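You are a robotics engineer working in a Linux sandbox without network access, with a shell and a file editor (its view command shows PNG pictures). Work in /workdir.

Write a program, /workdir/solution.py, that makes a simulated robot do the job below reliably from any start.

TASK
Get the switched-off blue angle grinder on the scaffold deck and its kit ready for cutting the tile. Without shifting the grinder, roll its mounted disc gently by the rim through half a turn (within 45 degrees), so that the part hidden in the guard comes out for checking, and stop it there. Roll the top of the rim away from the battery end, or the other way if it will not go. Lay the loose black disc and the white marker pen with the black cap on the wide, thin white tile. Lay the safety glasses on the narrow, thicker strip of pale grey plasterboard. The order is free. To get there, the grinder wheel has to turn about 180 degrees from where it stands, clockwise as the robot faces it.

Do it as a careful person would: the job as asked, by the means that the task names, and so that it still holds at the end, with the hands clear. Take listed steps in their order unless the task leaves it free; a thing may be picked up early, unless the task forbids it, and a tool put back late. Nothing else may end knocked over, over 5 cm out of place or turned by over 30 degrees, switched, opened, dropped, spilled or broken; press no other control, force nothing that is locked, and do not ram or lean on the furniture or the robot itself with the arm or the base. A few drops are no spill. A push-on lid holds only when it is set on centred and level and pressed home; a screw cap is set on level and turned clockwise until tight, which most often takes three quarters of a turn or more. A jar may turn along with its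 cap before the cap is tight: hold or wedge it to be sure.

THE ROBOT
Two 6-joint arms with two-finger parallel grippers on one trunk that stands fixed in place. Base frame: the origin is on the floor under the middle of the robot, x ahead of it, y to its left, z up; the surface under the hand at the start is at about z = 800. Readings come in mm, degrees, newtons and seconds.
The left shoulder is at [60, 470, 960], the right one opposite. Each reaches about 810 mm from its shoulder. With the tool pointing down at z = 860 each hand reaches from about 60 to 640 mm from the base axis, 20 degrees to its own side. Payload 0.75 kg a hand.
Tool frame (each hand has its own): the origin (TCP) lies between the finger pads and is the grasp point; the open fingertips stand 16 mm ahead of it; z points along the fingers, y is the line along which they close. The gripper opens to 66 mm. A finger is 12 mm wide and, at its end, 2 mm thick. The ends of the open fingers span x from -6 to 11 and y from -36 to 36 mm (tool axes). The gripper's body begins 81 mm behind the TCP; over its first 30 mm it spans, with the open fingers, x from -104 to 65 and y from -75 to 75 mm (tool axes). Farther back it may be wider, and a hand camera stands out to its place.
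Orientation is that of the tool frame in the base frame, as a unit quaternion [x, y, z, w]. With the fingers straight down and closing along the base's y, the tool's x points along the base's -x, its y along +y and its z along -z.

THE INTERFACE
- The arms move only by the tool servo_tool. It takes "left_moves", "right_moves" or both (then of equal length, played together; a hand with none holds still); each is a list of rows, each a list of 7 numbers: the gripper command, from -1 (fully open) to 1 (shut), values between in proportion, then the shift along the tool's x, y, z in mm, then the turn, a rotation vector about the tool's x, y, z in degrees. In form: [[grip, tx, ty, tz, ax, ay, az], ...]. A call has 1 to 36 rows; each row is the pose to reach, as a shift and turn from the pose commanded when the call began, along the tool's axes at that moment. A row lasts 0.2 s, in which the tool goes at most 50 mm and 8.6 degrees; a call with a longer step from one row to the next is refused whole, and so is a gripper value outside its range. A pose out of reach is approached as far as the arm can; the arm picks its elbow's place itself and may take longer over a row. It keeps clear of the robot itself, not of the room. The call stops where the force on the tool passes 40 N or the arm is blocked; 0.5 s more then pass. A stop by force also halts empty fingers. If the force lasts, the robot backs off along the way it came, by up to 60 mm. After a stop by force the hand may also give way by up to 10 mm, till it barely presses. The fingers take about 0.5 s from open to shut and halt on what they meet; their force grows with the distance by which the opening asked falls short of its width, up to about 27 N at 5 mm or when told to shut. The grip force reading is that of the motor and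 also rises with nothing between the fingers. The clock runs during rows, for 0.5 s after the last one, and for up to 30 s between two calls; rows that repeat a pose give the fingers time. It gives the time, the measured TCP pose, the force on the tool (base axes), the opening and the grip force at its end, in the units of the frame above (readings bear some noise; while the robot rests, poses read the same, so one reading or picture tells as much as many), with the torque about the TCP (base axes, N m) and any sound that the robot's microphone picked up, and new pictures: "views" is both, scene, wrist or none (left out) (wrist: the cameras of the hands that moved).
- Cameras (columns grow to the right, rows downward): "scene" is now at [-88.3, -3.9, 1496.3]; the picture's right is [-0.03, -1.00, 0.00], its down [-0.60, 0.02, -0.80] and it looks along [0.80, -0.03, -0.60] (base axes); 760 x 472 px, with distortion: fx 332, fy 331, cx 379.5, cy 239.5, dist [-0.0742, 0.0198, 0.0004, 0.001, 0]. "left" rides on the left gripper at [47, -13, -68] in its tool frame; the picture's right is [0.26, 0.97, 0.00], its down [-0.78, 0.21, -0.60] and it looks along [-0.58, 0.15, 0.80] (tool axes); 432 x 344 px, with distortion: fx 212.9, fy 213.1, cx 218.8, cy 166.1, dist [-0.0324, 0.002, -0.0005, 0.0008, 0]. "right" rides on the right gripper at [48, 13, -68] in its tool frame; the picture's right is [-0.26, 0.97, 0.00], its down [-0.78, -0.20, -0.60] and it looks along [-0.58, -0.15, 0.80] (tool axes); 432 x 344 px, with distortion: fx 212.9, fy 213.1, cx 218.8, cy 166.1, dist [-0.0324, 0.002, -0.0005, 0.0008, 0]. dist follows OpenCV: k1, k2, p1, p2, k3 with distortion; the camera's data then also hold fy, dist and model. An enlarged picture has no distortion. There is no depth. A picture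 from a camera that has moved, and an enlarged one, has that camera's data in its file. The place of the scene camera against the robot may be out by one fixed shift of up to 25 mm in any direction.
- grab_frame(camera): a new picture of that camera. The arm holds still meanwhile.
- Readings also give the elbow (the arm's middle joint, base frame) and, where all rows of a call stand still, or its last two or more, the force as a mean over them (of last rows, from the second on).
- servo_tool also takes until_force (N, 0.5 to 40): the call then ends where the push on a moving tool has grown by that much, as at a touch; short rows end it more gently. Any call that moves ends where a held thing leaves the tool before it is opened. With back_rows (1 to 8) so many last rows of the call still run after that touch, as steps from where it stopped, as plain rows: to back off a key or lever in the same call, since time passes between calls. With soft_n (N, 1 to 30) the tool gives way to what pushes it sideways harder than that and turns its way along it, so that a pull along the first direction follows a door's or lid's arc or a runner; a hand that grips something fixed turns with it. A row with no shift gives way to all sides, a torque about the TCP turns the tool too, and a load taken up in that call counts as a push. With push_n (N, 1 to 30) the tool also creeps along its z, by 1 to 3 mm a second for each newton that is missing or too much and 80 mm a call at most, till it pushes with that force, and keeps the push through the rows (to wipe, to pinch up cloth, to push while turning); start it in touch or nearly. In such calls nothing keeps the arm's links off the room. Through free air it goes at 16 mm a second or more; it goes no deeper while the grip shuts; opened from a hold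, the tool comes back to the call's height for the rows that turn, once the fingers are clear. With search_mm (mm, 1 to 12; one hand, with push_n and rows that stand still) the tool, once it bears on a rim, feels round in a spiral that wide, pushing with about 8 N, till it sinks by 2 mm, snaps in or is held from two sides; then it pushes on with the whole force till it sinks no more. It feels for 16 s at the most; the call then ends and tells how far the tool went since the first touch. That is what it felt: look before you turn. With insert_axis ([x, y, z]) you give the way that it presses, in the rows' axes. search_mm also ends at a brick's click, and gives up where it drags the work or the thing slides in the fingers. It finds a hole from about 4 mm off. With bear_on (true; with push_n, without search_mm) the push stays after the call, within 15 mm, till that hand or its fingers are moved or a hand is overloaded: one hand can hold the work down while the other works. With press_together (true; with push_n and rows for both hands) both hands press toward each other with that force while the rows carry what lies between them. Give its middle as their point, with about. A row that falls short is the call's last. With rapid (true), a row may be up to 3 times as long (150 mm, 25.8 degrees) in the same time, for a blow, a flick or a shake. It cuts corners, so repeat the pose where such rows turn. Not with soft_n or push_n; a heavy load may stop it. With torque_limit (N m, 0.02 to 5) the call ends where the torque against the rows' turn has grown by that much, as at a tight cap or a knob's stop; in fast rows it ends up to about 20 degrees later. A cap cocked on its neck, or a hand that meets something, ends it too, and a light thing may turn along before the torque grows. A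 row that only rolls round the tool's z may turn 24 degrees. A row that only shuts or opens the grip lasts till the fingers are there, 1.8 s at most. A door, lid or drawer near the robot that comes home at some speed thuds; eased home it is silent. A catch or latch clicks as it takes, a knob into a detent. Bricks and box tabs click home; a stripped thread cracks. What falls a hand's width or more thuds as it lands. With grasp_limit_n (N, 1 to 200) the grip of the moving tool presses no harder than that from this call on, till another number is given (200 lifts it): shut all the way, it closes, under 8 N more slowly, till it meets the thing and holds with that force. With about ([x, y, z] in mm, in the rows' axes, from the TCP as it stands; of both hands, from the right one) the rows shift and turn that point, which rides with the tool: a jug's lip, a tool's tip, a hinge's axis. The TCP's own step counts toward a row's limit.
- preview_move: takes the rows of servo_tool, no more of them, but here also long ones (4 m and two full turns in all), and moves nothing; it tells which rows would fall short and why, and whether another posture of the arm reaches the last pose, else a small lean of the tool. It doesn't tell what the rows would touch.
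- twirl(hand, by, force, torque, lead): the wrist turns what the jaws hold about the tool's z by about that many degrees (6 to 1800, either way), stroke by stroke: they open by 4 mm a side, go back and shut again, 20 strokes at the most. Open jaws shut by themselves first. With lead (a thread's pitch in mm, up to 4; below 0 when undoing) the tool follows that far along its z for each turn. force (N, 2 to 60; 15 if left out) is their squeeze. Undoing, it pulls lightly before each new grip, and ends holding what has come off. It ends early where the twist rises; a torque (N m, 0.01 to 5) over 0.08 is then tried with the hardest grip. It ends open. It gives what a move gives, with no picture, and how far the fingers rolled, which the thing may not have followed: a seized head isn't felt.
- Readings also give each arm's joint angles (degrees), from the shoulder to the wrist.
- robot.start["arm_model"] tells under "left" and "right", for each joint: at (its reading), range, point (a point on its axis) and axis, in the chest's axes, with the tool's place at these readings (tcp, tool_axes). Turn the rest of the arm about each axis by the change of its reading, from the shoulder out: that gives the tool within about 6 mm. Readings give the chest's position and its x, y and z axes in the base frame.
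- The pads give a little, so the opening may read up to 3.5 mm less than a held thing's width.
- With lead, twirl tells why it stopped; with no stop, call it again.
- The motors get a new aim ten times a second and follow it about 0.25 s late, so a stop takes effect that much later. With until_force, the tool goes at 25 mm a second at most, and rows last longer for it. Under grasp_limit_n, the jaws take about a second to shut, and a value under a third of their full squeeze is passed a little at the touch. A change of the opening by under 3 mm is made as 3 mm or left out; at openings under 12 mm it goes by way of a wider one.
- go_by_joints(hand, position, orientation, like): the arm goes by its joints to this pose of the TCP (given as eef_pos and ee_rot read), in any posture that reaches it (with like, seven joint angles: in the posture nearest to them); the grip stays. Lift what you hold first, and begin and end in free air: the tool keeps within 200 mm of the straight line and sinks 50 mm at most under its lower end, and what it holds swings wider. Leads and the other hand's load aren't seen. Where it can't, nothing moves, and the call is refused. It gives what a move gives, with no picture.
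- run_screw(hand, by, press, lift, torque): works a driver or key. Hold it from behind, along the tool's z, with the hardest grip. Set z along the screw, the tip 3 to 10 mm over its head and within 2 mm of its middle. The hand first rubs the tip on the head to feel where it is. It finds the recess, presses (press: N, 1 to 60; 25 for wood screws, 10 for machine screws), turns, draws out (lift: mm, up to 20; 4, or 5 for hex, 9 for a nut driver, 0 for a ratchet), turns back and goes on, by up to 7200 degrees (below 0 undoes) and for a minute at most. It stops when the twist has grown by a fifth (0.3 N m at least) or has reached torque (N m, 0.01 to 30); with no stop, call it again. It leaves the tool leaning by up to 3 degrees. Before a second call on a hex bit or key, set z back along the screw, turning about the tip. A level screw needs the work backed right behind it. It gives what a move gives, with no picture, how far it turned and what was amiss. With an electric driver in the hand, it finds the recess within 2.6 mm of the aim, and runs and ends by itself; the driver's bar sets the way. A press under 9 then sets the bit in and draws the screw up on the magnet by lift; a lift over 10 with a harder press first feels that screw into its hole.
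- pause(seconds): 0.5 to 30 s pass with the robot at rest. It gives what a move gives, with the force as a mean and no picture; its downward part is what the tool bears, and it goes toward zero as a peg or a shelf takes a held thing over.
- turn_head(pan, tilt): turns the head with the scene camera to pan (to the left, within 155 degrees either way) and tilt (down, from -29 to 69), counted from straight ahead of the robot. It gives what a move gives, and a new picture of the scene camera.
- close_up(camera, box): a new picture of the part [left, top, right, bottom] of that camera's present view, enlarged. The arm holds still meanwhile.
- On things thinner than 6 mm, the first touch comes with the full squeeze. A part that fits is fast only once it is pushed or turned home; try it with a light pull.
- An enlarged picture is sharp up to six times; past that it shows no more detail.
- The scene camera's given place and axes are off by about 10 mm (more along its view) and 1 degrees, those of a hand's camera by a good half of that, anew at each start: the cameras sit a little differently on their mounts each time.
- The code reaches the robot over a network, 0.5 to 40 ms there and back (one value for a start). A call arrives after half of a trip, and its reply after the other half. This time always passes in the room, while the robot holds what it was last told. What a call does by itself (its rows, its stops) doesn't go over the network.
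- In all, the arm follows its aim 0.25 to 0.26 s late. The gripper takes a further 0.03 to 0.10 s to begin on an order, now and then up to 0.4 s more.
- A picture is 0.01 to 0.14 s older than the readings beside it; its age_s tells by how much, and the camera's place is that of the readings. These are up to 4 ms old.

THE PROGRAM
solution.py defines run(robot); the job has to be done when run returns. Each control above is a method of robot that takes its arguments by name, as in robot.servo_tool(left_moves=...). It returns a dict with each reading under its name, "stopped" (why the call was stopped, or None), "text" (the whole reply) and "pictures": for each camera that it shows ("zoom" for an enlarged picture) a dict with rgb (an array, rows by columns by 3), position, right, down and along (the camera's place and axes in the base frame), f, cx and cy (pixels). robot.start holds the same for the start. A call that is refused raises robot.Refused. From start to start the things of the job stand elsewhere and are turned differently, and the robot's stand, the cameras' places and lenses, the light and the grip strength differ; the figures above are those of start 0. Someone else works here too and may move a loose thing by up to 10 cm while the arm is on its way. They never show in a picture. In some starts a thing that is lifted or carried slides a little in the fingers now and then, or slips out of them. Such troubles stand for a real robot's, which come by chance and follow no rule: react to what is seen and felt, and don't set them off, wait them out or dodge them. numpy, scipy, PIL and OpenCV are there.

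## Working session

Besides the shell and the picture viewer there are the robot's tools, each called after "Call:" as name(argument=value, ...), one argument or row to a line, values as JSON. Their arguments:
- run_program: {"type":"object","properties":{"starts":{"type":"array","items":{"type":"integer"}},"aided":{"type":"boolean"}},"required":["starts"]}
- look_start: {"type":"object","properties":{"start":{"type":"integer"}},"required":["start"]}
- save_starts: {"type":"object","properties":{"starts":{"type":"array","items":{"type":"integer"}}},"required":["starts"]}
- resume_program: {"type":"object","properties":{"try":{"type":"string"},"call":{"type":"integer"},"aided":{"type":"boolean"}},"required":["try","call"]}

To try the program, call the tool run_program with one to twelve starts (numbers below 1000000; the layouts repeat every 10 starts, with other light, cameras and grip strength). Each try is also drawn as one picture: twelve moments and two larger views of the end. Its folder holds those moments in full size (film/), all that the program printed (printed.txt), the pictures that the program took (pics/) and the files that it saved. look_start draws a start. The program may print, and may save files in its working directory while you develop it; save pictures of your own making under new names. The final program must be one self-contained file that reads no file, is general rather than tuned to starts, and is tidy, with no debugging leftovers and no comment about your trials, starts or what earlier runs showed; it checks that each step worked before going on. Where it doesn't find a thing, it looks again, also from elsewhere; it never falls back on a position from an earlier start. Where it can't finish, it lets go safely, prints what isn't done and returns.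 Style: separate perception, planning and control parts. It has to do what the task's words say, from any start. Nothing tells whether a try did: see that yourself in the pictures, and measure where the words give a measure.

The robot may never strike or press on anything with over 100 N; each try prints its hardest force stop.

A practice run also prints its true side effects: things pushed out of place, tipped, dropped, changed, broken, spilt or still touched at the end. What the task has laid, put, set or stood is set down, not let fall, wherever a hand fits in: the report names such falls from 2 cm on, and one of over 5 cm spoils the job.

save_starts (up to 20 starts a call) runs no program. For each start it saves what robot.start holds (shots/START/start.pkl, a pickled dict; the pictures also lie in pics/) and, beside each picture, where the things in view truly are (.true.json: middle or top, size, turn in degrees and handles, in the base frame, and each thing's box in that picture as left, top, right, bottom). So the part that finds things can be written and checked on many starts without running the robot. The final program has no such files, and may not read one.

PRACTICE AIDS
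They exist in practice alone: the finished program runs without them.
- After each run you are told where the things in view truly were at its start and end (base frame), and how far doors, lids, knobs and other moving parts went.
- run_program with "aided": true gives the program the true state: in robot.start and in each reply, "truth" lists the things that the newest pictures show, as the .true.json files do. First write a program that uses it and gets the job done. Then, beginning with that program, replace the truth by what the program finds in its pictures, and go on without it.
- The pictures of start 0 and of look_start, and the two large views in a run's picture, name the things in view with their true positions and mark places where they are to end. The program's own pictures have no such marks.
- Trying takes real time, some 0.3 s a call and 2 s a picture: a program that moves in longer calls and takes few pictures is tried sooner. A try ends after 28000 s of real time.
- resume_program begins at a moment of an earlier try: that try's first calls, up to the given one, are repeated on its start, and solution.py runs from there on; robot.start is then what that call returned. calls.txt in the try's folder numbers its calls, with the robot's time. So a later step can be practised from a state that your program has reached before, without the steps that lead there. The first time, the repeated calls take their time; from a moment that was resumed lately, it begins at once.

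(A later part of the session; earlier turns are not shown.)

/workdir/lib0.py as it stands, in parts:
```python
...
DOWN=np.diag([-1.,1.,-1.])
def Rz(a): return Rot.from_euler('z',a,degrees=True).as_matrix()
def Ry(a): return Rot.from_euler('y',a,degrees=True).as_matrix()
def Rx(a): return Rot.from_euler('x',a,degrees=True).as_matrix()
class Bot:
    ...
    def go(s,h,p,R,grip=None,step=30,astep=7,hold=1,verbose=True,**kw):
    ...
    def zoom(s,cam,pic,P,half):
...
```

```bash
cd /workdir; ls runs/003_start4 runs/003_start4/pics; cat runs/003_start4/calls.txt; tail -c 3800 runs/003_start4/printed.txt | head -c 1900
cat > mont.py <<'E'
import sys,numpy as np
from PIL import Image, ImageDraw
def mont(files,out,cols=2,scale=1.0):
    ims=[Image.open(f).convert('RGB') if isinstance(f,str) else Image.fromarray(f) for f in files]
    ims=[i.resize((int(i.width*scale),int(i.height*scale)),Image.LANCZOS) for i in ims]
    w=max(i.width for i in ims);h=max(i.height for i in ims)
    rows=(len(ims)+cols-1)//cols
    M=Image.new('RGB',(w*cols,h*rows))
    for k,i in enumerate(ims):
        if isinstance(files[k],str): ImageDraw.Draw(i).text((3,3),'/'.join(files[k].split('/')[-3::2]),fill=(255,255,0))
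        M.paste(i,((k%cols)*w,(k//cols)*h))
    M.save(out)
if __name__=='__main__':
    mont(sys.argv[4:],sys.argv[1],int(sys.argv[2]),float(sys.argv[3]))
E
```

```text
runs/003_start4:
calls.txt
film
film.png
pics
printed.txt
solution.py

runs/003_start4/pics:
000_left.json
000_left.png
000_right.json
000_right.png
000_scene.json
000_scene.png
004_scene.json
004_scene.png
005_zoom.json
005_zoom.png
006_zoom.json
006_zoom.png
007_zoom.json
007_zoom.png
008_zoom.json
008_zoom.png
009_zoom.json
009_zoom.png
010_zoom.json
010_zoom.png
012_right.json
012_right.png
013_zoom.json
013_zoom.png
016_right.json
016_right.png
017_zoom.json
017_zoom.png
019_right.json
019_right.png
020_zoom.json
020_zoom.png
024_right.json
024_right.png
025_zoom.json
025_zoom.png
027_left.json
027_left.png
028_zoom.json
028_zoom.png
031_left.json
031_left.png
032_zoom.json
032_zoom.png
1 3.5 s servo_tool
2 6.7 s servo_tool
3 7.7 s turn_head
4 7.7 s close_up
5 7.7 s close_up
6 7.8 s close_up
7 7.8 s close_up
8 7.8 s close_up
9 7.8 s close_up
10 11.0 s servo_tool
11 11.0 s grab_frame
12 11.0 s close_up
13 14.3 s servo_tool
14 14.3 s grab_frame
15 14.3 s close_up
16 17.6 s servo_tool
17 17.7 s grab_frame
18 17.7 s close_up
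19 21.0 s servo_tool
20 22.3 s servo_tool
21 22.3 s grab_frame
22 22.3 s close_up
23 25.3 s servo_tool
24 25.3 s grab_frame
25 25.3 s close_up
26 28.6 s servo_tool
27 28.6 s grab_frame
28 28.6 s close_up
0, 'tilt': 0, 'foot_top_z': [820.0, 870.0]}, {'name': 'pack A catch', 'centre': [266.0, -522.0, 844.0], 'handles': [[264.0, -526.0, 864.0]], 'moves': 'turns', 'axis': [-0.92, 0.4, 0.0], 'pivot': [270.0, -510.0, 850.0], 'now': -0.0, 'shut_open': [0.0, 28.0]}, {'name': 'tape measure', 'centre': [655.0, -404.0, 818.0], 'size': [79.0, 80.0, 37.0], 'yaw': -40.0, 'tilt': 0, 'foot_top_z': [800.0, 837.0]}]
left t 3.5 cmd [ 300.  520. 1080.] err [-1.8  0.5 -6.5] rot [-1.   0.7 -0.1] F [-1.2, -1.5, -7.5] w 66.0 None
t: 3.5
left_eef_pos: [298.2, 520.5, 1073.5]
left_ee_rot: [0.001, 1.0, -0.009, -0.006]
left_wrist_force: [-1.2, -1.5, -7.5]
left_ft_torque: [0.19, -0.33, 0.03]
left_gripper_width: 66.0
left_gripper_force: 0.1
left_joint angles: [-12.6, -21.2, 0.0, 109.0, 0.8, 93.2, -12.7]
left_elbow: [8.1, 458.2, 1260.9]
right_eef_pos: [352.9, -225.6, 1067.6]
right_ee_rot: [0.0, 1.0, -0.005, -0.003]
right_wrist_force: [-0.2, -1.5, -2.0]
right_ft_torque: [0.15, 0.0, 0.04]
right_gripper_width: 66.0
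right_gripper_force: 0.0
right_joint angles: [40.0, 4.7, 0.0, 82.8, -0.2, 93.1, 39.9]
right_elbow: [124.0, -416.2, 1254.0]
left joints allow a turn about the tool's z of: [160.0, -180.0]
chest position: [-0.2, -0.0, 959.8]
chest axes: [[1.0, 0.0, 0.0], [0.0, 1.0, 0.0], [0.0, 0.0, 1.0]]
head pan, tilt: [1.4, 49.7]
dict_keys(['stopped', 'text', 't', 'left_eef_pos', 'left_ee_rot', 'left_wrist_force', 'left_ft_torque', 'left_gripper_width', 'left_gripper_force', 'left_joint angles', 'left_elbow', 'right_eef_pos', 'right_ee_rot', 'right_wrist_force', 'right_ft_torque', 'right_gripper_width', 'right_gripper_force', 'right_joint angles', 'right_elbow', "left joints allow a turn about the tool's z of", 'chest position', 'chest axes', 'head pan, tilt', 'truth', 'pictures'])
right t 6.7 cmd [ 300. -560. 1080.] err [-1.4  0.2 -5.5] rot [1.1 0.2 0.1] F [-3.7, 3.0, -8.9] w 66.0 None
t: 7.7
left_eef_pos: 
```

```bash
cd /workdir; P=runs/003_start4/pics; python3 mont.py tmp/a.png 2 1 $P/00[5-9]_zoom.png $P/010_zoom.png; python3 mont.py tmp/b.png 4 1 $P/012_right.png $P/013_zoom.png $P/016_right.png $P/017_zoom.png $P/019_right.png $P/020_zoom.png $P/024_right.png $P/025_zoom.png $P/027_left.png $P/028_zoom.png $P/031_left.png $P/032_zoom.png
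```

```text
(no output)
```

View /workdir/tmp/a.png

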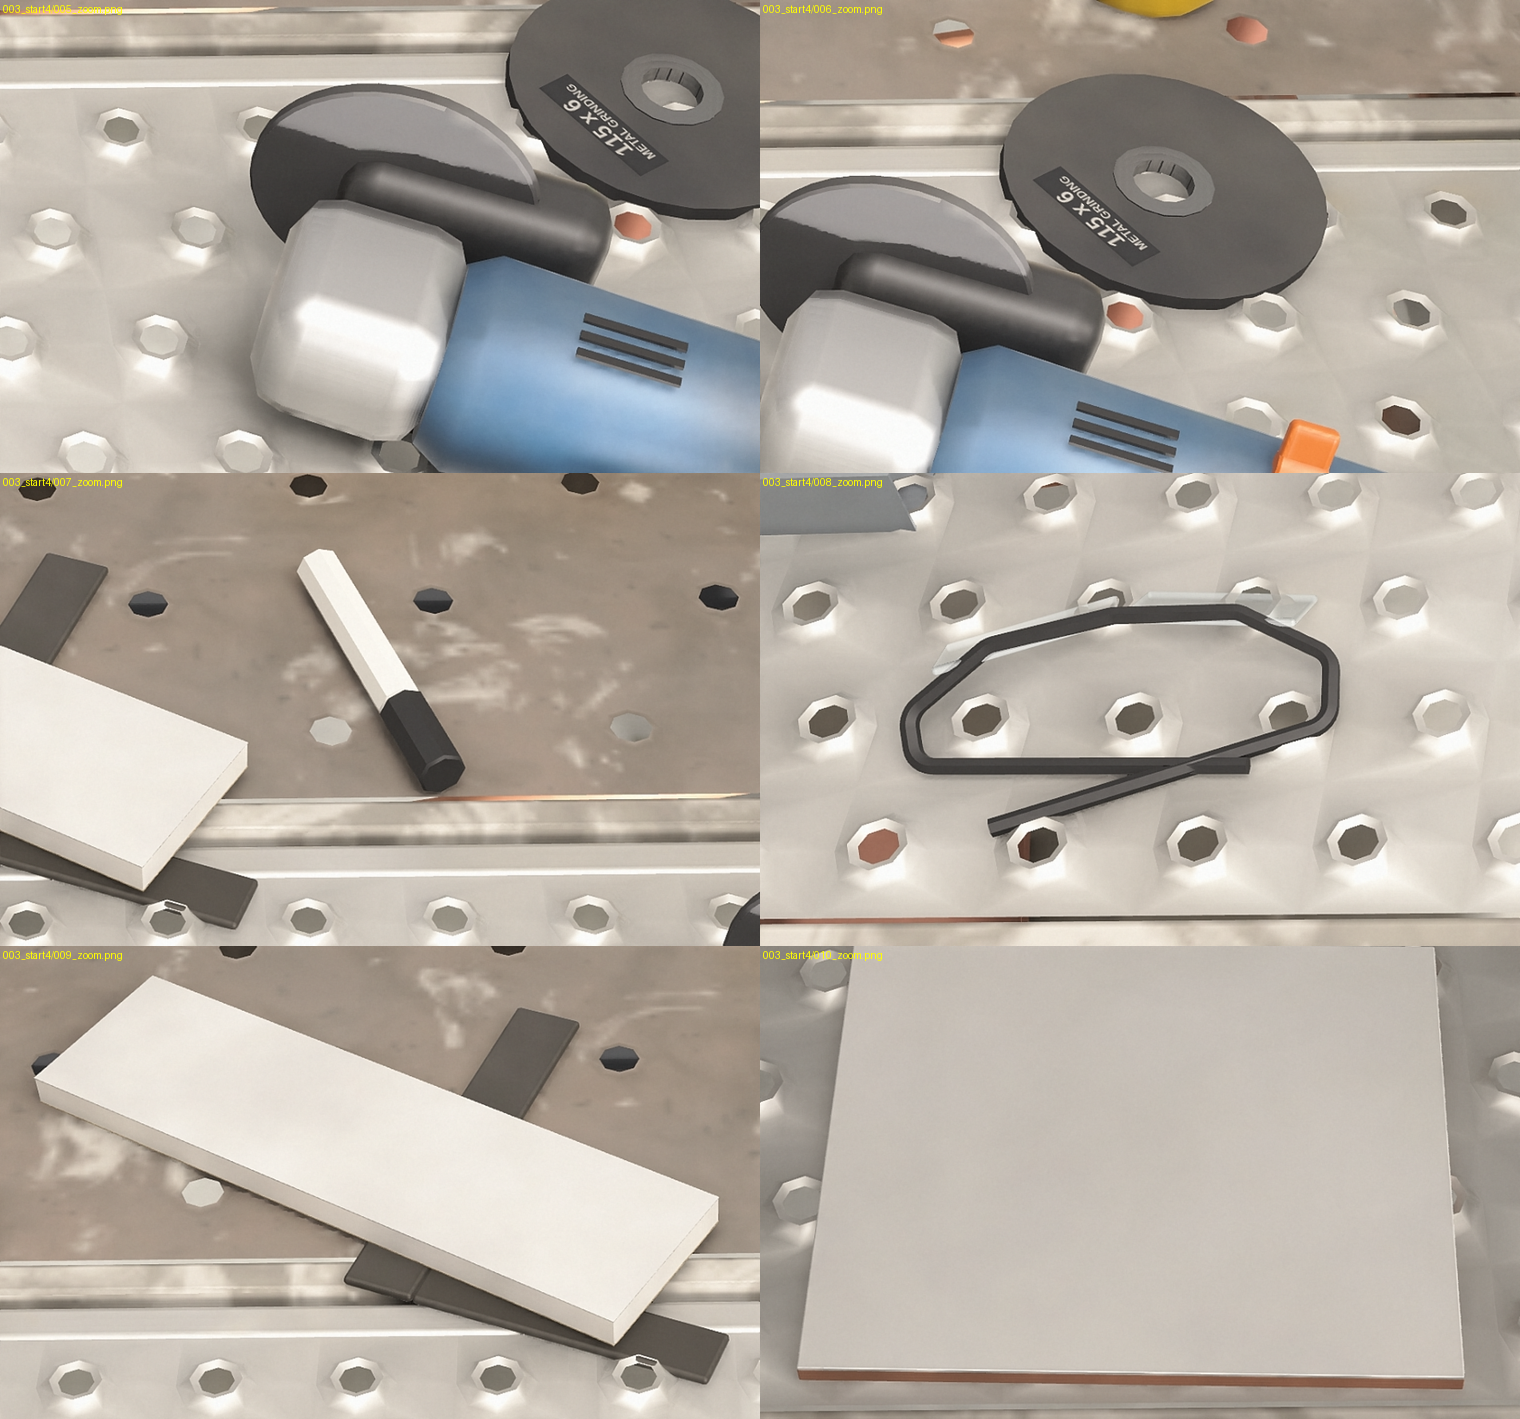

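View /workdir/tmp/b.png

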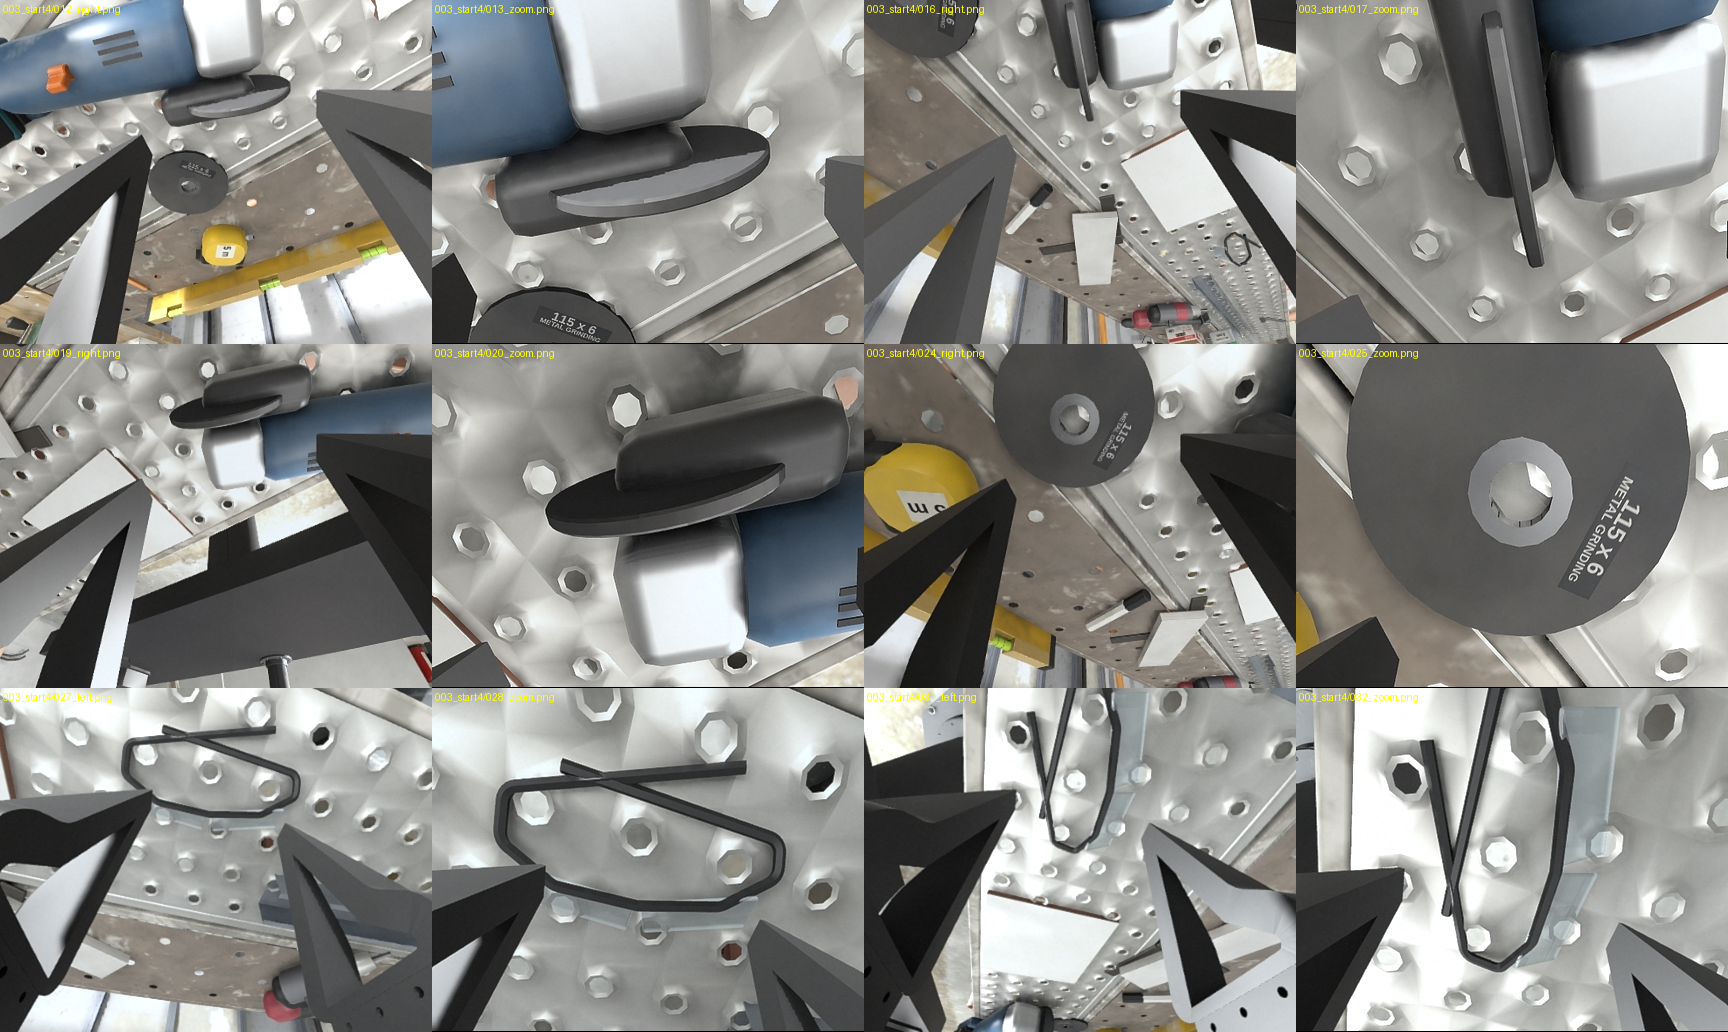

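```bash
cd /workdir; cat lib0.py > solution.py; cat >> solution.py <<'E'
def run(robot):
    b=Bot(robot)
    T={t['name']:t for t in robot.start['truth']}
    log=[]
    def snap(h,tag):
        r=robot.grab_frame(camera=h)
        log.append(dict(tag=tag,hand=h,pic=r['pictures'][h],read={k:v for k,v in b.last.items() if k not in('pictures','text','truth')},cmd=b.cmd[h]))
    b.go('left',[300,520,1080],DOWN)
    b.go('right',[300,-560,1080],DOWN)
    r=robot.turn_head(pan=0,tilt=48)
    pic=r['pictures']['scene']; log.append(dict(tag='scene',pic=pic))
    for y in (-400,-130,130,400):
        r=b.zoom('scene',pic,[480,y,800],110); log.append(dict(tag='zoom',pic=r['pictures']['zoom']))
    w=np.array(T['grinder wheel']['centre'])
    for h,c in (('right',w*[1,1,0]+[20,40,990]),('left',np.array(T['safety glasses']['centre'])*[1,1,0]+[30,0,920])):
        R=DOWN
        for d in ([0,0,0],[30,0,0],[0,0,0],[-30,0,0],[0,0,0],[0,30,0],[0,0,0],[0,-30,0],[0,0,0],[0,0,30],[0,0,0],[0,0,-30],[0,0,0],[5,0,0],[10,0,0],[5,0,0],[0,0,0],[0,5,0],[0,10,0],[0,5,0],[0,0,0]):
            b.go(h,c+d,R); snap(h,str(d))
        for yaw in (30,60,90,60,30,0,-30,-60,-90,0):
            b.go(h,c,Rz(yaw)@DOWN); snap(h,'yaw%d'%yaw)
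        for ax in (Rx(10),Rx(0),Rx(-10),Rx(0),Ry(10),Ry(0),Ry(20),Ry(-10),Ry(0)):
            b.go(h,c,ax@DOWN); snap(h,'tilt')
        sg=1 if h=='left' else -1
        for p in ([330,sg*150,990],[450,sg*0,990],[550,sg*50,990],[550,sg*300,990],[400,sg*450,990]):
            b.go(h,p,DOWN); snap(h,'far')
        b.go(h,[300,sg*540,1080],DOWN)
    pickle.dump(dict(log=log,T=T,model=robot.start['arm_model']),open('log.pkl','wb'))
E
```

```text
(no output)
```

Call:
run_program(
  starts=[4,0],
  aided=true,
)

```text
start 4: the program ran to its end; ended at 134 s after 189 calls; force stops 0; side effects: none; picture: runs/004_start4/film.png
truly, at the start (base frame, mm): grinder wheel middle [435.0, -248.0, 851.0], turned to -0.0 degrees (shut 0.0, open 360.0); grinding disc middle [522.0, -377.0, 803.0], turned 30.0 degrees; wall tile middle [384.0, 0.0, 803.0], turned -2.0 degrees; marker pen middle [636.0, -109.0, 809.0], turned -162.0 degrees; safety glasses middle [371.0, 262.0, 813.0], turned 99.0 degrees; plasterboard strip middle [623.0, 78.0, 810.0], turned -122.0 degrees; angle grinder switch middle [344.0, -348.0, 877.0], turned to -0.0 degrees (shut 0.0, open 60.0); angle grinder middle [346.0, -367.0, 836.0], turned 67.0 degrees; steel square middle [610.0, -14.0, 802.0], turned -22.0 degrees; battery pack middle [286.0, -473.0, 845.0], turned 67.0 degrees; pack A catch middle [266.0, -522.0, 844.0], turned to -0.0 degrees (shut 0.0, open 28.0); tape measure middle [655.0, -404.0, 818.0], turned -40.0 degrees
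truly, at the end (base frame, mm): grinder wheel middle [435.0, -248.0, 851.0], turned to -0.0 degrees (shut 0.0, open 360.0); grinding disc middle [522.0, -377.0, 803.0], turned 30.0 degrees; wall tile middle [384.0, 0.0, 803.0], turned -2.0 degrees; marker pen middle [636.0, -109.0, 809.0], turned -162.0 degrees; safety glasses middle [371.0, 262.0, 813.0], turned 99.0 degrees; plasterboard strip middle [623.0, 78.0, 810.0], turned -122.0 degrees; pack A catch middle [266.0, -522.0, 844.0], turned to -0.0 degrees (shut 0.0, open 28.0); battery pack middle [286.0, -473.0, 845.0], turned 67.0 degrees; angle grinder switch middle [344.0, -348.0, 877.0], turned to -0.0 degrees (shut 0.0, open 60.0); angle grinder middle [346.0, -367.0, 836.0], turned 67.0 degrees; long stud offcut middle [464.0, 713.0, 815.0], turned -89.0 degrees; cordless screwdriver chuck middle [546.0, 528.0, 824.0], turned to -0.0 degrees (shut 0.0, open 360.0)
truly, parts that move: grinder wheel turns from 0 (shut) to 360 (open) degrees: -0 at the start, -0 to -0 on the way, -0 at the end; angle grinder switch turns from 0 (shut) to 60 (open) degrees: -0 at the start, -0 to -0 on the way, -0 at the end; pack A catch turns from 0 (shut) to 28 (open) degrees: -0 at the start, -0 to -0 on the way, -0 at the end; cordless screwdriver chuck turns from 0 (shut) to 360 (open) degrees: -0 at the start, -0 to -0 on the way, -0 at the end; screwdriver direction switch turns from 0 (shut) to 60 (open) degrees: -0 at the start, -0 to -0 on the way, -0 at the end; cordless screwdriver run button slides from 0 (shut) to 4 (open) mm: -0 at the start, -0 to -0 on the way, -0 at the end
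ft t 97.9 cmd [401. 262. 920.] err [-1.6  0.7 -3.3] rot [-0.1  0.7 -0.2] F [2.1, 0.6, -1.0] w 66.0 None
left t 99.7 cmd [401. 262. 920.] err [-1.4  0.8 -3. ] rot [-0.1  0.7  0.4] F [1.8, -1.0, -2.1] w 66.0 None
left t 101.4 cmd [401. 262. 920.] err [-1.2  1.  -2.7] rot [-0.2  0.7  0.4] F [-0.8, 1.6, -3.0] w 66.0 None
left t 103.1 cmd [401. 262. 920.] err [-1.3  0.8 -2.6] rot [-0.1  0.6  0.5] F [7.1, -4.6, 0.6] w 66.0 None
left t 104.9 cmd [401. 262. 920.] err [-1.4  0.6 -2.7] rot [-0.1  0.5  0.3] F [7.7, -5.1, 1.5] w 66.0 None
left t 106.6 cmd [401. 262. 920.] err [-1.5  0.5 -2.7] rot [-0.2  0.5  0.3] F [7.5, -5.0, 1.2] w 66.0 None
left t 108.3 cmd [401. 262. 920.] err [-1.3  0.8 -2.6] rot [-0.1  0.6  0.2] F [2.9, -3.5, -0.7] w 66.0 None
left t 111.8 cmd [401. 262. 920.] err [-1.2 -0.3 -2.3] rot [-0.2  0.3 -0.1] F [3.5, -1.0, -1.5] w 66.0 None
left t 112.9 cmd [401. 262. 920.] err [-0.9  0.5  3.2] rot [-0.8 -0.4  0.2] F [-11.4, 9.2, -2.2] w 66.0 None
left t 114.0 cmd [401. 262. 920.] err [-0.6 -0.9 -6.8] rot [0.5 1.1 0.1] F [14.6, -9.3, -0.1] w 66.0 None
left t 115.2 cmd [401. 262. 920.] err [-1.  -0.8 -6.2] rot [0.4 1.2 0. ] F [14.2, -7.5, -0.4] w 66.0 None
left t 116.3 cmd [401. 262. 920.] err [-1.   1.   3.5] rot [-0.6 -0.2  0. ] F [-10.3, 8.0, -2.3] w 66.0 None
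left t 117.4 cmd [401. 262. 920.] err [-1.5 -0.5  3.3] rot [-0.7 -0.6 -0.1] F [-12.6, 6.3, -2.2] w 66.0 None
left t 118.7 cmd [401. 262. 920.] err [-0.3  0.  -7.3] rot [0.1 1.4 0.1] F [14.6, -7.2, -1.3] w 66.0 None
left t 120.0 cmd [401. 262. 920.] err [-1.9 -0.9  3.3] rot [-0.3 -0.3  0.1] F [-14.6, 6.9, -1.8] w 66.0 None
left t 121.7 cmd [401. 262. 920.] err [-1.   0.3 -6.5] rot [0.2 1.3 0. ] F [13.6, -6.8, -1.3] w 66.0 None
left t 122.8 cmd [401. 262. 920.] err [-1.9 -1.   3.2] rot [-0.5 -0.5 -0.2] F [-12.7, 6.3, -2.9] w 66.0 None
left t 124.6 cmd [330. 150. 990.] err [-1.1  1.3 -0.6] rot [-0.2 -0.2 -0.1] F [-7.2, 9.7, -5.5] w 66.0 None
left t 126.4 cmd [450.   0. 990.] err [-30.9  40.6   3.3] rot [-0.3 -0.3 -0.2] F [-11.1, 12.8, -3.3] w 66.0 None
left t 127.2 cmd [550.  50. 990.] err [-126.2   -5.9    2.7] rot [-0.3 -0.3 -0.1] F [0.7, -1.0, 3.9] w 66.0 None
left t 129.8 cmd [550. 300. 990.] err [-124.6   -6.3  -10.2] rot [0.2 1.3 0.1] F [15.4, -7.4, 2.4] w 66.0 None
left t 132.1 cmd [400. 450. 990.] err [-123.8   -5.7   -3.8] rot [-0.7 -0.1  0.1] F [11.4, -3.1, 1.2] w 66.0 None
left t 134.1 cmd [ 300.  540. 1080.] err [-126.3   -4.1   -9. ] rot [-1.4  0.2  0.2] F [3.1, 0.0, -7.5] w 66.0 None

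start 0: the program ran to its end; ended at 137 s after 189 calls; force stops 0; side effects: none; picture: runs/004_start0/film.png
truly, at the start (base frame, mm): grinder wheel middle [485.0, -198.0, 851.0], turned to -0.0 degrees (shut 0.0, open 360.0); grinding disc middle [572.0, -327.0, 803.0], turned 30.0 degrees; wall tile middle [426.0, -17.0, 803.0], turned 87.0 degrees; marker pen middle [646.0, -134.0, 809.0], turned 36.0 degrees; safety glasses middle [366.0, 325.0, 813.0], turned 83.0 degrees; plasterboard strip middle [673.0, 128.0, 810.0], turned -122.0 degrees; angle grinder switch middle [394.0, -298.0, 877.0], turned to -0.0 degrees (shut 0.0, open 60.0); angle grinder middle [396.0, -317.0, 836.0], turned 67.0 degrees; battery pack middle [336.0, -423.0, 845.0], turned 67.0 degrees; steel square middle [660.0, 36.0, 802.0], turned -22.0 degrees; pack A catch middle [316.0, -472.0, 844.0], turned to -0.0 degrees (shut 0.0, open 28.0)
truly, at the end (base frame, mm): grinder wheel middle [485.0, -198.0, 851.0], turned to -0.0 degrees (shut 0.0, open 360.0); grinding disc middle [572.0, -327.0, 803.0], turned 30.0 degrees; wall tile middle [426.0, -17.0, 803.0], turned 87.0 degrees; marker pen middle [646.0, -134.0, 809.0], turned 36.0 degrees; safety glasses middle [366.0, 325.0, 813.0], turned 83.0 degrees; plasterboard strip middle [673.0, 128.0, 810.0], turned -122.0 degrees; pack A catch middle [316.0, -472.0, 844.0], turned to -0.0 degrees (shut 0.0, open 28.0); battery pack middle [336.0, -423.0, 845.0], turned 67.0 degrees; angle grinder switch middle [394.0, -298.0, 877.0], turned to -0.0 degrees (shut 0.0, open 60.0); angle grinder middle [396.0, -317.0, 836.0], turned 67.0 degrees
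truly, parts that move: grinder wheel turns from 0 (shut) to 360 (open) degrees: -0 at the start, -0 to -0 on the way, -0 at the end; angle grinder switch turns from 0 (shut) to 60 (open) degrees: -0 at the start, -0 to -0 on the way, -0 at the end; pack A catch turns from 0 (shut) to 28 (open) degrees: -0 at the start, -0 to -0 on the way, -0 at the end; cordless screwdriver chuck turns from 0 (shut) to 360 (open) degrees: -0 at the start, -0 to -0 on the way, -0 at the end; screwdriver direction switch turns from 0 (shut) to 60 (open) degrees: -0 at the start, -0 to -0 on the way, -0 at the end; cordless screwdriver run button slides from 0 (shut) to 4 (open) mm: -0 at the start, -0 to -0 on the way, -0 at the end
96. 325. 920.] err [-2.1 -0.5 -2.2] rot [-0.1  0.7 -0.2] F [4.3, -1.6, -0.9] w 66.1 None
left t 102.0 cmd [396. 325. 920.] err [-1.9 -0.7 -2. ] rot [-0.1  0.6  0.4] F [-2.4, 1.4, -3.0] w 66.1 None
left t 103.8 cmd [396. 325. 920.] err [-1.7 -0.7 -1.8] rot [-0.2  0.7  0.2] F [2.4, -1.3, -1.3] w 66.1 None
left t 105.6 cmd [396. 325. 920.] err [-1.7 -0.8 -1.7] rot [-0.2  0.5  0.3] F [2.4, -1.6, -0.9] w 66.1 None
left t 107.3 cmd [396. 325. 920.] err [-1.4 -0.9 -1.4] rot [-0.2  0.4  0.5] F [1.9, -1.9, -1.8] w 66.1 None
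left t 109.1 cmd [396. 325. 920.] err [-1.4 -0.9 -1.3] rot [-0.1  0.5  0.3] F [2.3, -1.9, -1.6] w 66.1 None
left t 110.8 cmd [396. 325. 920.] err [-1.3 -0.9 -1.2] rot [-0.2  0.5  0.4] F [2.5, -0.9, -1.6] w 66.1 None
left t 114.2 cmd [396. 325. 920.] err [-1.5 -0.7 -1. ] rot [-0.1  0.5 -0.2] F [1.9, -0.3, -0.3] w 66.1 None
left t 115.4 cmd [396. 325. 920.] err [-1.5  0.8  3.6] rot [-0.9 -0.1  0.2] F [-12.8, 8.0, -3.1] w 66.1 None
left t 116.5 cmd [396. 325. 920.] err [-0.4 -0.9 -5.6] rot [ 0.2  1.3 -0.2] F [15.1, -7.0, -0.5] w 66.1 None
left t 117.7 cmd [396. 325. 920.] err [-0.4 -1.4 -4.5] rot [0.  1.3 0.2] F [14.8, -5.9, -0.9] w 66.1 None
left t 118.8 cmd [396. 325. 920.] err [-2.3  0.3  1.3] rot [-0.6 -0.2  0.2] F [-10.8, 5.9, -4.0] w 66.1 None
left t 120.0 cmd [396. 325. 920.] err [-2.5 -0.7  3.1] rot [-0.7 -0.2  0.1] F [-14.9, 5.7, -2.9] w 66.1 None
left t 121.2 cmd [396. 325. 920.] err [ 0.1 -0.1 -6.5] rot [-0.3  1.4  0.2] F [16.9, -5.8, -0.6] w 66.1 None
left t 122.5 cmd [396. 325. 920.] err [-1.4  0.   3.3] rot [-0.3 -0.4  0.1] F [-15.6, 4.1, -2.1] w 66.1 None
left t 124.3 cmd [396. 325. 920.] err [ 0.1 -0.8 -4.6] rot [-0.2  1.1 -0. ] F [15.0, -6.0, -1.5] w 66.1 None
left t 125.4 cmd [396. 325. 920.] err [-1.7 -0.4  3.8] rot [-0.5 -0.5 -0.3] F [-12.6, 4.5, -2.1] w 66.1 None
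left t 127.6 cmd [330. 150. 990.] err [-1.8  2.6  3.4] rot [-0.5 -0.5 -0.2] F [-9.4, 13.3, -5.2] w 66.1 None
left t 129.5 cmd [450.   0. 990.] err [-30.4  41.5   1.2] rot [ 0.   0.  -0.3] F [-8.9, 11.3, -3.8] w 66.1 None
left t 130.2 cmd [550.  50. 990.] err [-124.9   -4.9    2.9] rot [-0.3 -0.3 -0.1] F [-8.0, 8.4, -1.2] w 66.1 None
left t 132.9 cmd [550. 300. 990.] err [-123.9   -5.7  -10. ] rot [0.3 1.3 0.2] F [17.7, -8.9, 3.4] w 66.1 None
left t 135.3 cmd [400. 450. 990.] err [-123.    -4.6   -1.9] rot [-0.6  0.   0.2] F [13.0, -3.4, 1.8] w 66.1 None
left t 137.2 cmd [ 300.  540. 1080.] err [-126.5   -5.3   -5.2] rot [-1.4  0.3  0.2] F [3.0, -0.2, -8.5] w 66.1 None
```

```bash
cd /workdir; cat > dev.py <<'E'
import numpy as np, cv2, pickle, json
from scipy.spatial.transform import Rotation as Rot
from scipy.optimize import least_squares
from PIL import Image
np.set_printoptions(suppress=True,precision=2,linewidth=160)
class Cam:
    def __init__(s,pic):
        s.rgb=pic['rgb']; s.p=np.array(pic['position'],float)
        M=np.array([pic['right'],pic['down'],pic['along']],float).T
        u,_,v=np.linalg.svd(M); s.R=u@v
        s.f=np.array([pic['f'],pic.get('fy',pic['f'])]); s.c=np.array([pic['cx'],pic['cy']])
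        s.k=np.array(pic.get('dist',np.zeros(5)),float)
    def moved(s,rv,t):
        import copy
        c=copy.copy(s); c.R=Rot.from_rotvec(rv,degrees=True).as_matrix()@s.R; c.p=s.p+t; return c
    def dist(s,x):
        r2=(x*x).sum(-1,keepdims=True); k=s.k; X,Y=x[...,:1],x[...,1:]
        return x*(1+k[0]*r2+k[1]*r2*r2)+np.concatenate([2*k[2]*X*Y+k[3]*(r2+2*X*X),k[2]*(r2+2*Y*Y)+2*k[3]*X*Y],-1)
    def proj(s,P):
        q=(np.asarray(P,float)-s.p)@s.R
        x=q[...,:2]/np.maximum(q[...,2:],1e-3)
        x=np.clip(x,-2,2)
        return s.dist(x)*s.f+s.c
    def ray(s,uv):
        d=(np.asarray(uv,float)-s.c)/s.f; x=d.copy()
        for _ in range(8): x=x+d-s.dist(x)
        return np.concatenate([x,np.ones_like(x[...,:1])],-1)@s.R.T
    def hit(s,uv,z=800):
        r=s.ray(uv); return s.p+r*((z-s.p[2])/r[...,2:])
    def ortho(s,x0,x1,y0,y1,res,z=800):
        X,Y=np.meshgrid(np.arange(x1,x0,-res),np.arange(y1,y0,-res),indexing='ij')
        uv=s.proj(np.stack([X,Y,X*0+z],-1)).astype(np.float32)
        return cv2.remap(s.rgb,uv[...,0],uv[...,1],cv2.INTER_LINEAR)
def loadpic(f):
    d=json.load(open(f.replace('.png','.json'))); d['rgb']=np.array(Image.open(f).convert('RGB')); return d
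E
python3 -c "
from dev import *
L=pickle.load(open('runs/004_start4/log.pkl','rb'))
o=None
for e in L['log'][1:5]:
    i=Cam(e['pic']).ortho(230,830,-700,700,1)
    o=i if o is None else np.where(o.sum(-1,keepdims=True)>0,o,i)
Image.fromarray(o).save('tmp/a.png')
"
```

```text
(no output)
```

View /workdir/tmp/a.png

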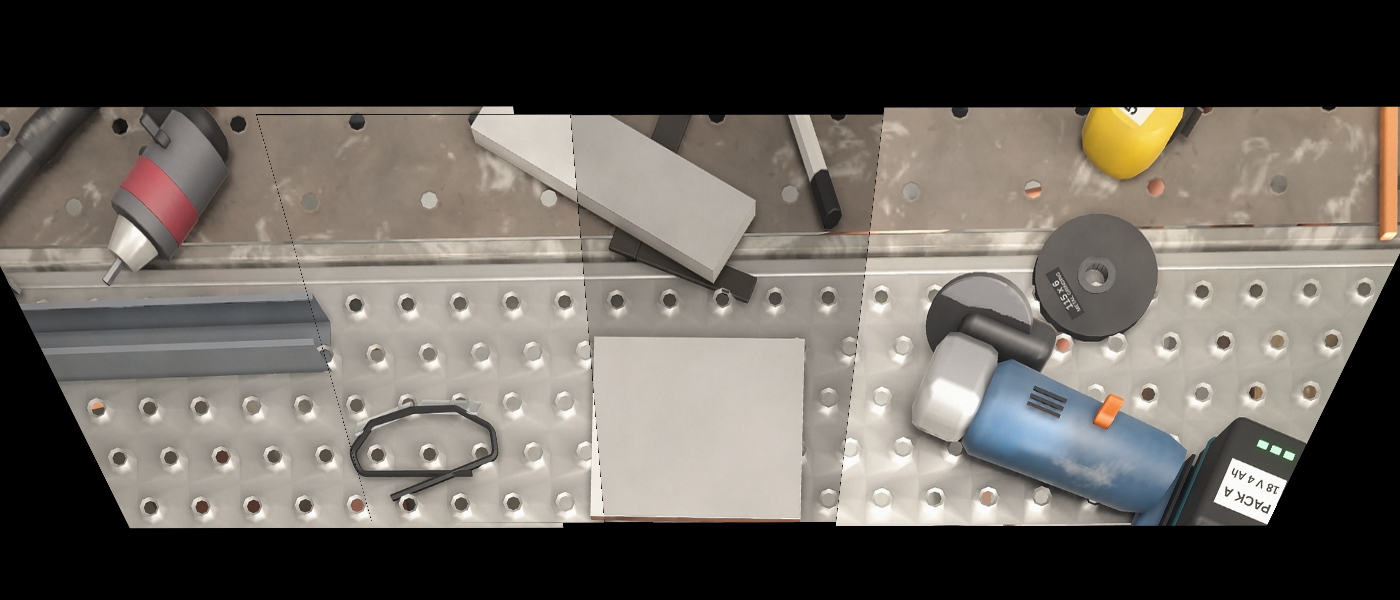

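```bash
cd /workdir; cat >> dev.py <<'E'
from scipy import ndimage as ndi
def ring_response(img,r,n=24):
    g=cv2.GaussianBlur(np.log(img.astype(np.float32).mean(-1)+10),(0,0),0.9)
    gx=cv2.Sobel(g,cv2.CV_32F,1,0,ksize=3)/8; gy=cv2.Sobel(g,cv2.CV_32F,0,1,ksize=3)/8
    m2=gx*gx+gy*gy; w=1/(m2+0.012**2)
    c2=(gx*gx-gy*gy)*w; s2=2*gx*gy*w
    R=int(r+3); Y,X=np.mgrid[-R:R+1,-R:R+1]; a=np.arctan2(Y,X); k=np.exp(-0.5*((np.hypot(X,Y)-r)/0.9)**2); k/=k.sum()
    return cv2.filter2D(c2,-1,(k*np.cos(2*a)).astype(np.float32))+cv2.filter2D(s2,-1,(k*np.sin(2*a)).astype(np.float32))
def holes(cam,x0,x1,y0,y1,res=0.6,th=0.55,z=800):
    o=cam.ortho(x0,x1,y0,y1,res,z)
    S=np.max([ring_response(o,r/res) for r in (5.6,6.3,7.0)],0)
    S[cv2.dilate((o.sum(-1)==0).astype(np.uint8),np.ones((25,25)))>0]=0
    pk=np.argwhere((S==ndi.maximum_filter(S,int(25/res)))&(S>th))
    out=[]
    for i,j in pk:
        if 0<i<S.shape[0]-1 and 0<j<S.shape[1]-1:
            di=0.5*(S[i-1,j]-S[i+1,j])/(S[i-1,j]-2*S[i,j]+S[i+1,j]-1e-9); dj=0.5*(S[i,j-1]-S[i,j+1])/(S[i,j-1]-2*S[i,j]+S[i,j+1]-1e-9)
            out.append([x1-(i+di)*res,y1-(j+dj)*res,z,S[i,j]])
    return np.array(out).reshape(-1,4),o
E
cat > t1.py <<'E'
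from dev import *
L=pickle.load(open('runs/004_start4/log.pkl','rb'))
cams=[Cam(e['pic']) for e in L['log'][1:5]]
pts=[]
for k,c in enumerate(cams):
    H,o=holes(c,300,560,-700,700)
    for h in H: pts.append((k,c.proj(h[:3]),h))
P=np.array([p[2] for p in pts]); 
row=np.round((P[:,0]-328)/52).astype(int)
for r in range(5):
    q=P[row==r]; q=q[np.argsort(q[:,1])]; print(r,q[:,1].round(1),q[:,0].round(1),q[:,3].round(2))
E
python3 t1.py
```

```text
0 [-548.2 -340.7 -287.5 -287.3 -281.3 -234.6 -234.3 -181.1 -181.  -128.1  134.9  187.1  187.1  239.2  239.2  291.3  291.3  343.2  395.1  446.7  498.3  549.9] [329.4 333.6 331.8 331.8 318.2 331.9 331.5 331.5 331.3 330.6 326.5 327.  327.  326.4 326.4 325.7 325.8 325.1 324.6 323.9 323.3 322.8] [0.81 0.77 0.64 0.66 0.58 0.7  0.73 0.61 0.62 0.68 0.57 0.93 0.94 0.94 0.95 0.94 0.94 0.92 0.94 0.95 0.94 0.93]
1 [-588.7 -575.5 -562.5 -255.2 -255.1 -202.2 -202.1 -149.1  166.   166.2  218.8  218.8  270.8  270.8  322.8  322.8  374.7  426.5  478.2  529.8  581.3] [374.9 380.2 385.8 382.4 382.2 382.2 381.9 381.3 376.4 376.5 377.2 377.2 376.1 376.  375.4 375.4 374.7 374.  373.4 372.7 372.1] [0.62 0.62 0.61 0.59 0.6  0.61 0.63 0.67 0.61 0.6  0.69 0.69 0.94 0.94 0.94 0.94 0.95 0.95 0.94 0.94 0.95]
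2 [-609.2 -555.1 -501.3 -447.8 -409.9 -268.9 -181.  -180.9 -127.8  187.   187.1  294.3  294.4  343.9  343.9  395.7  447.   499.3  550.8  602.1] [438.3 437.4 436.5 436.2 421.1 420.2 432.1 432.3 431.5 426.5 426.5 429.6 429.5 425.  425.  424.3 423.3 422.9 422.2 421.2] [0.91 0.91 0.88 0.94 0.57 0.63 0.65 0.65 0.58 0.68 0.68 0.57 0.57 0.93 0.93 0.91 0.77 0.92 0.94 0.64]
3 [-631.  -577.  -523.1 -469.5 -415.4 -362.2 -362.1 -202.3 -202.2 -149.   114.8  166.7  218.5  219.   271.4  271.5  323.3  323.5  373. ] [489.3 488.9 488.1 487.3 485.9 485.3 485.2 483.2 483.1 482.2 478.5 476.9 476.3 476.2 476.3 476.3 475.5 475.7 474.5] [0.91 0.9  0.91 0.87 0.69 0.76 0.76 0.67 0.66 0.64 0.62 0.59 0.63 0.61 0.9  0.9  0.83 0.81 0.62]
4 [-663.7 -609.5 -555.6 -501.7 -393.2 -180.9 -180.8 -127.7  -74.8  -74.8  -22.1  -22.1   30.7   30.8   83.3   83.4  135.8  188.2  188.2  240.4  240.5  292.7
  292.7  344.7  344.7] [541.2 540.4 539.8 538.8 550.9 533.7 533.6 532.8 532.  532.  531.  531.1 530.4 530.2 529.4 529.3 528.7 527.8 527.7 526.9 526.9 526.1 526.2 525.3 525.4] [0.92 0.91 0.92 0.93 0.55 0.92 0.92 0.91 0.93 0.93 0.88 0.88 0.93 0.92 0.94 0.94 0.93 0.92 0.93 0.93 0.93 0.93 0.93 0.93 0.93]
```

```bash
cd /workdir; cat > t1.py <<'E'
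from dev import *
L=pickle.load(open('runs/004_start4/log.pkl','rb'))
cams=[Cam(e['pic']) for e in L['log'][1:5]]
obs=[]
for k,c in enumerate(cams):
    H,o=holes(c,300,560,-700,700,th=0.8)
    for h in H:
        row=int(round((h[0]-328+h[1]*0.012)/51))
        col=int(round((h[1]-(187 if row%2==0 else 166.5))/52.6))
        obs.append((k,c.proj(h[:3]),row,col))
# hand-read features in the six-times zooms of the same start
z=lambda n:Cam(loadpic(f'runs/003_start4/pics/{n:03d}_zoom.png'))
def rect(c,sx,sy,yaw,zz):
    a=np.radians(yaw);u=np.array([np.cos(a),np.sin(a),0]);v=np.array([-u[1],u[0],0])
    return [np.array([c[0],c[1],zz])+i*u*sx/2+j*v*sy/2 for i,j in((1,1),(1,-1),(-1,-1),(-1,1))]
def f(x,show=False):
    cs=[c.moved(x[:3],x[3:6]) for c in cams]
    r=[cs[k].proj([x[6]+row*x[7],x[8]+col*x[9]+(row%2)*x[10],800+x[11]])-uv for k,uv,row,col in obs]
    t=rect([384,0],170,200,-2+x[12],807)
    c=z(10).moved(x[:3],x[3:6])
    r+= [c.proj(t[3])-[38,422.5],c.proj(t[2])-[703.5,432]]
    c=z(6).moved(x[:3],x[3:6])
    r+=[c.proj([522,-377,806.5])-[404,181]]
    c=z(9).moved(x[:3],x[3:6])
    m=np.mean([c.hit(p,816) for p in([153,29],[35,130],[614,374],[718,251])],0)
    r+=[(m[:2]-[623,78])*2]
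    if show: print(np.array(r[-4:]),[c.hit(p,816) for p in([153,29],[35,130],[614,374],[718,251])])
    return np.r_[np.ravel(r),x[12]*2,x[11]*0.5]
s=least_squares(f,[0,0,0,0,0,0,320,50,180,50,-20,0,0],loss='soft_l1',f_scale=0.5)
print(s.x,np.sqrt(np.mean(s.fun**2)),np.median(abs(s.fun))); f(s.x,True)
E
python3 t1.py
```

```text
[  0.78   0.61  -0.17  12.24 -10.14 -20.64 318.56  48.09 178.31  50.65 -20.3    0.     0.48] 0.9521290030965956 0.09602939918079301
[[-0.62 -0.27]
 [ 0.86  0.  ]
 [-0.1  -0.03]
 [ 0.35  0.05]] [array([722.74, 171.74, 816.  ]), array([660.14, 211.44, 816.  ]), array([523.32, -15.7 , 816.  ]), array([586.51, -55.38, 816.  ])]
```

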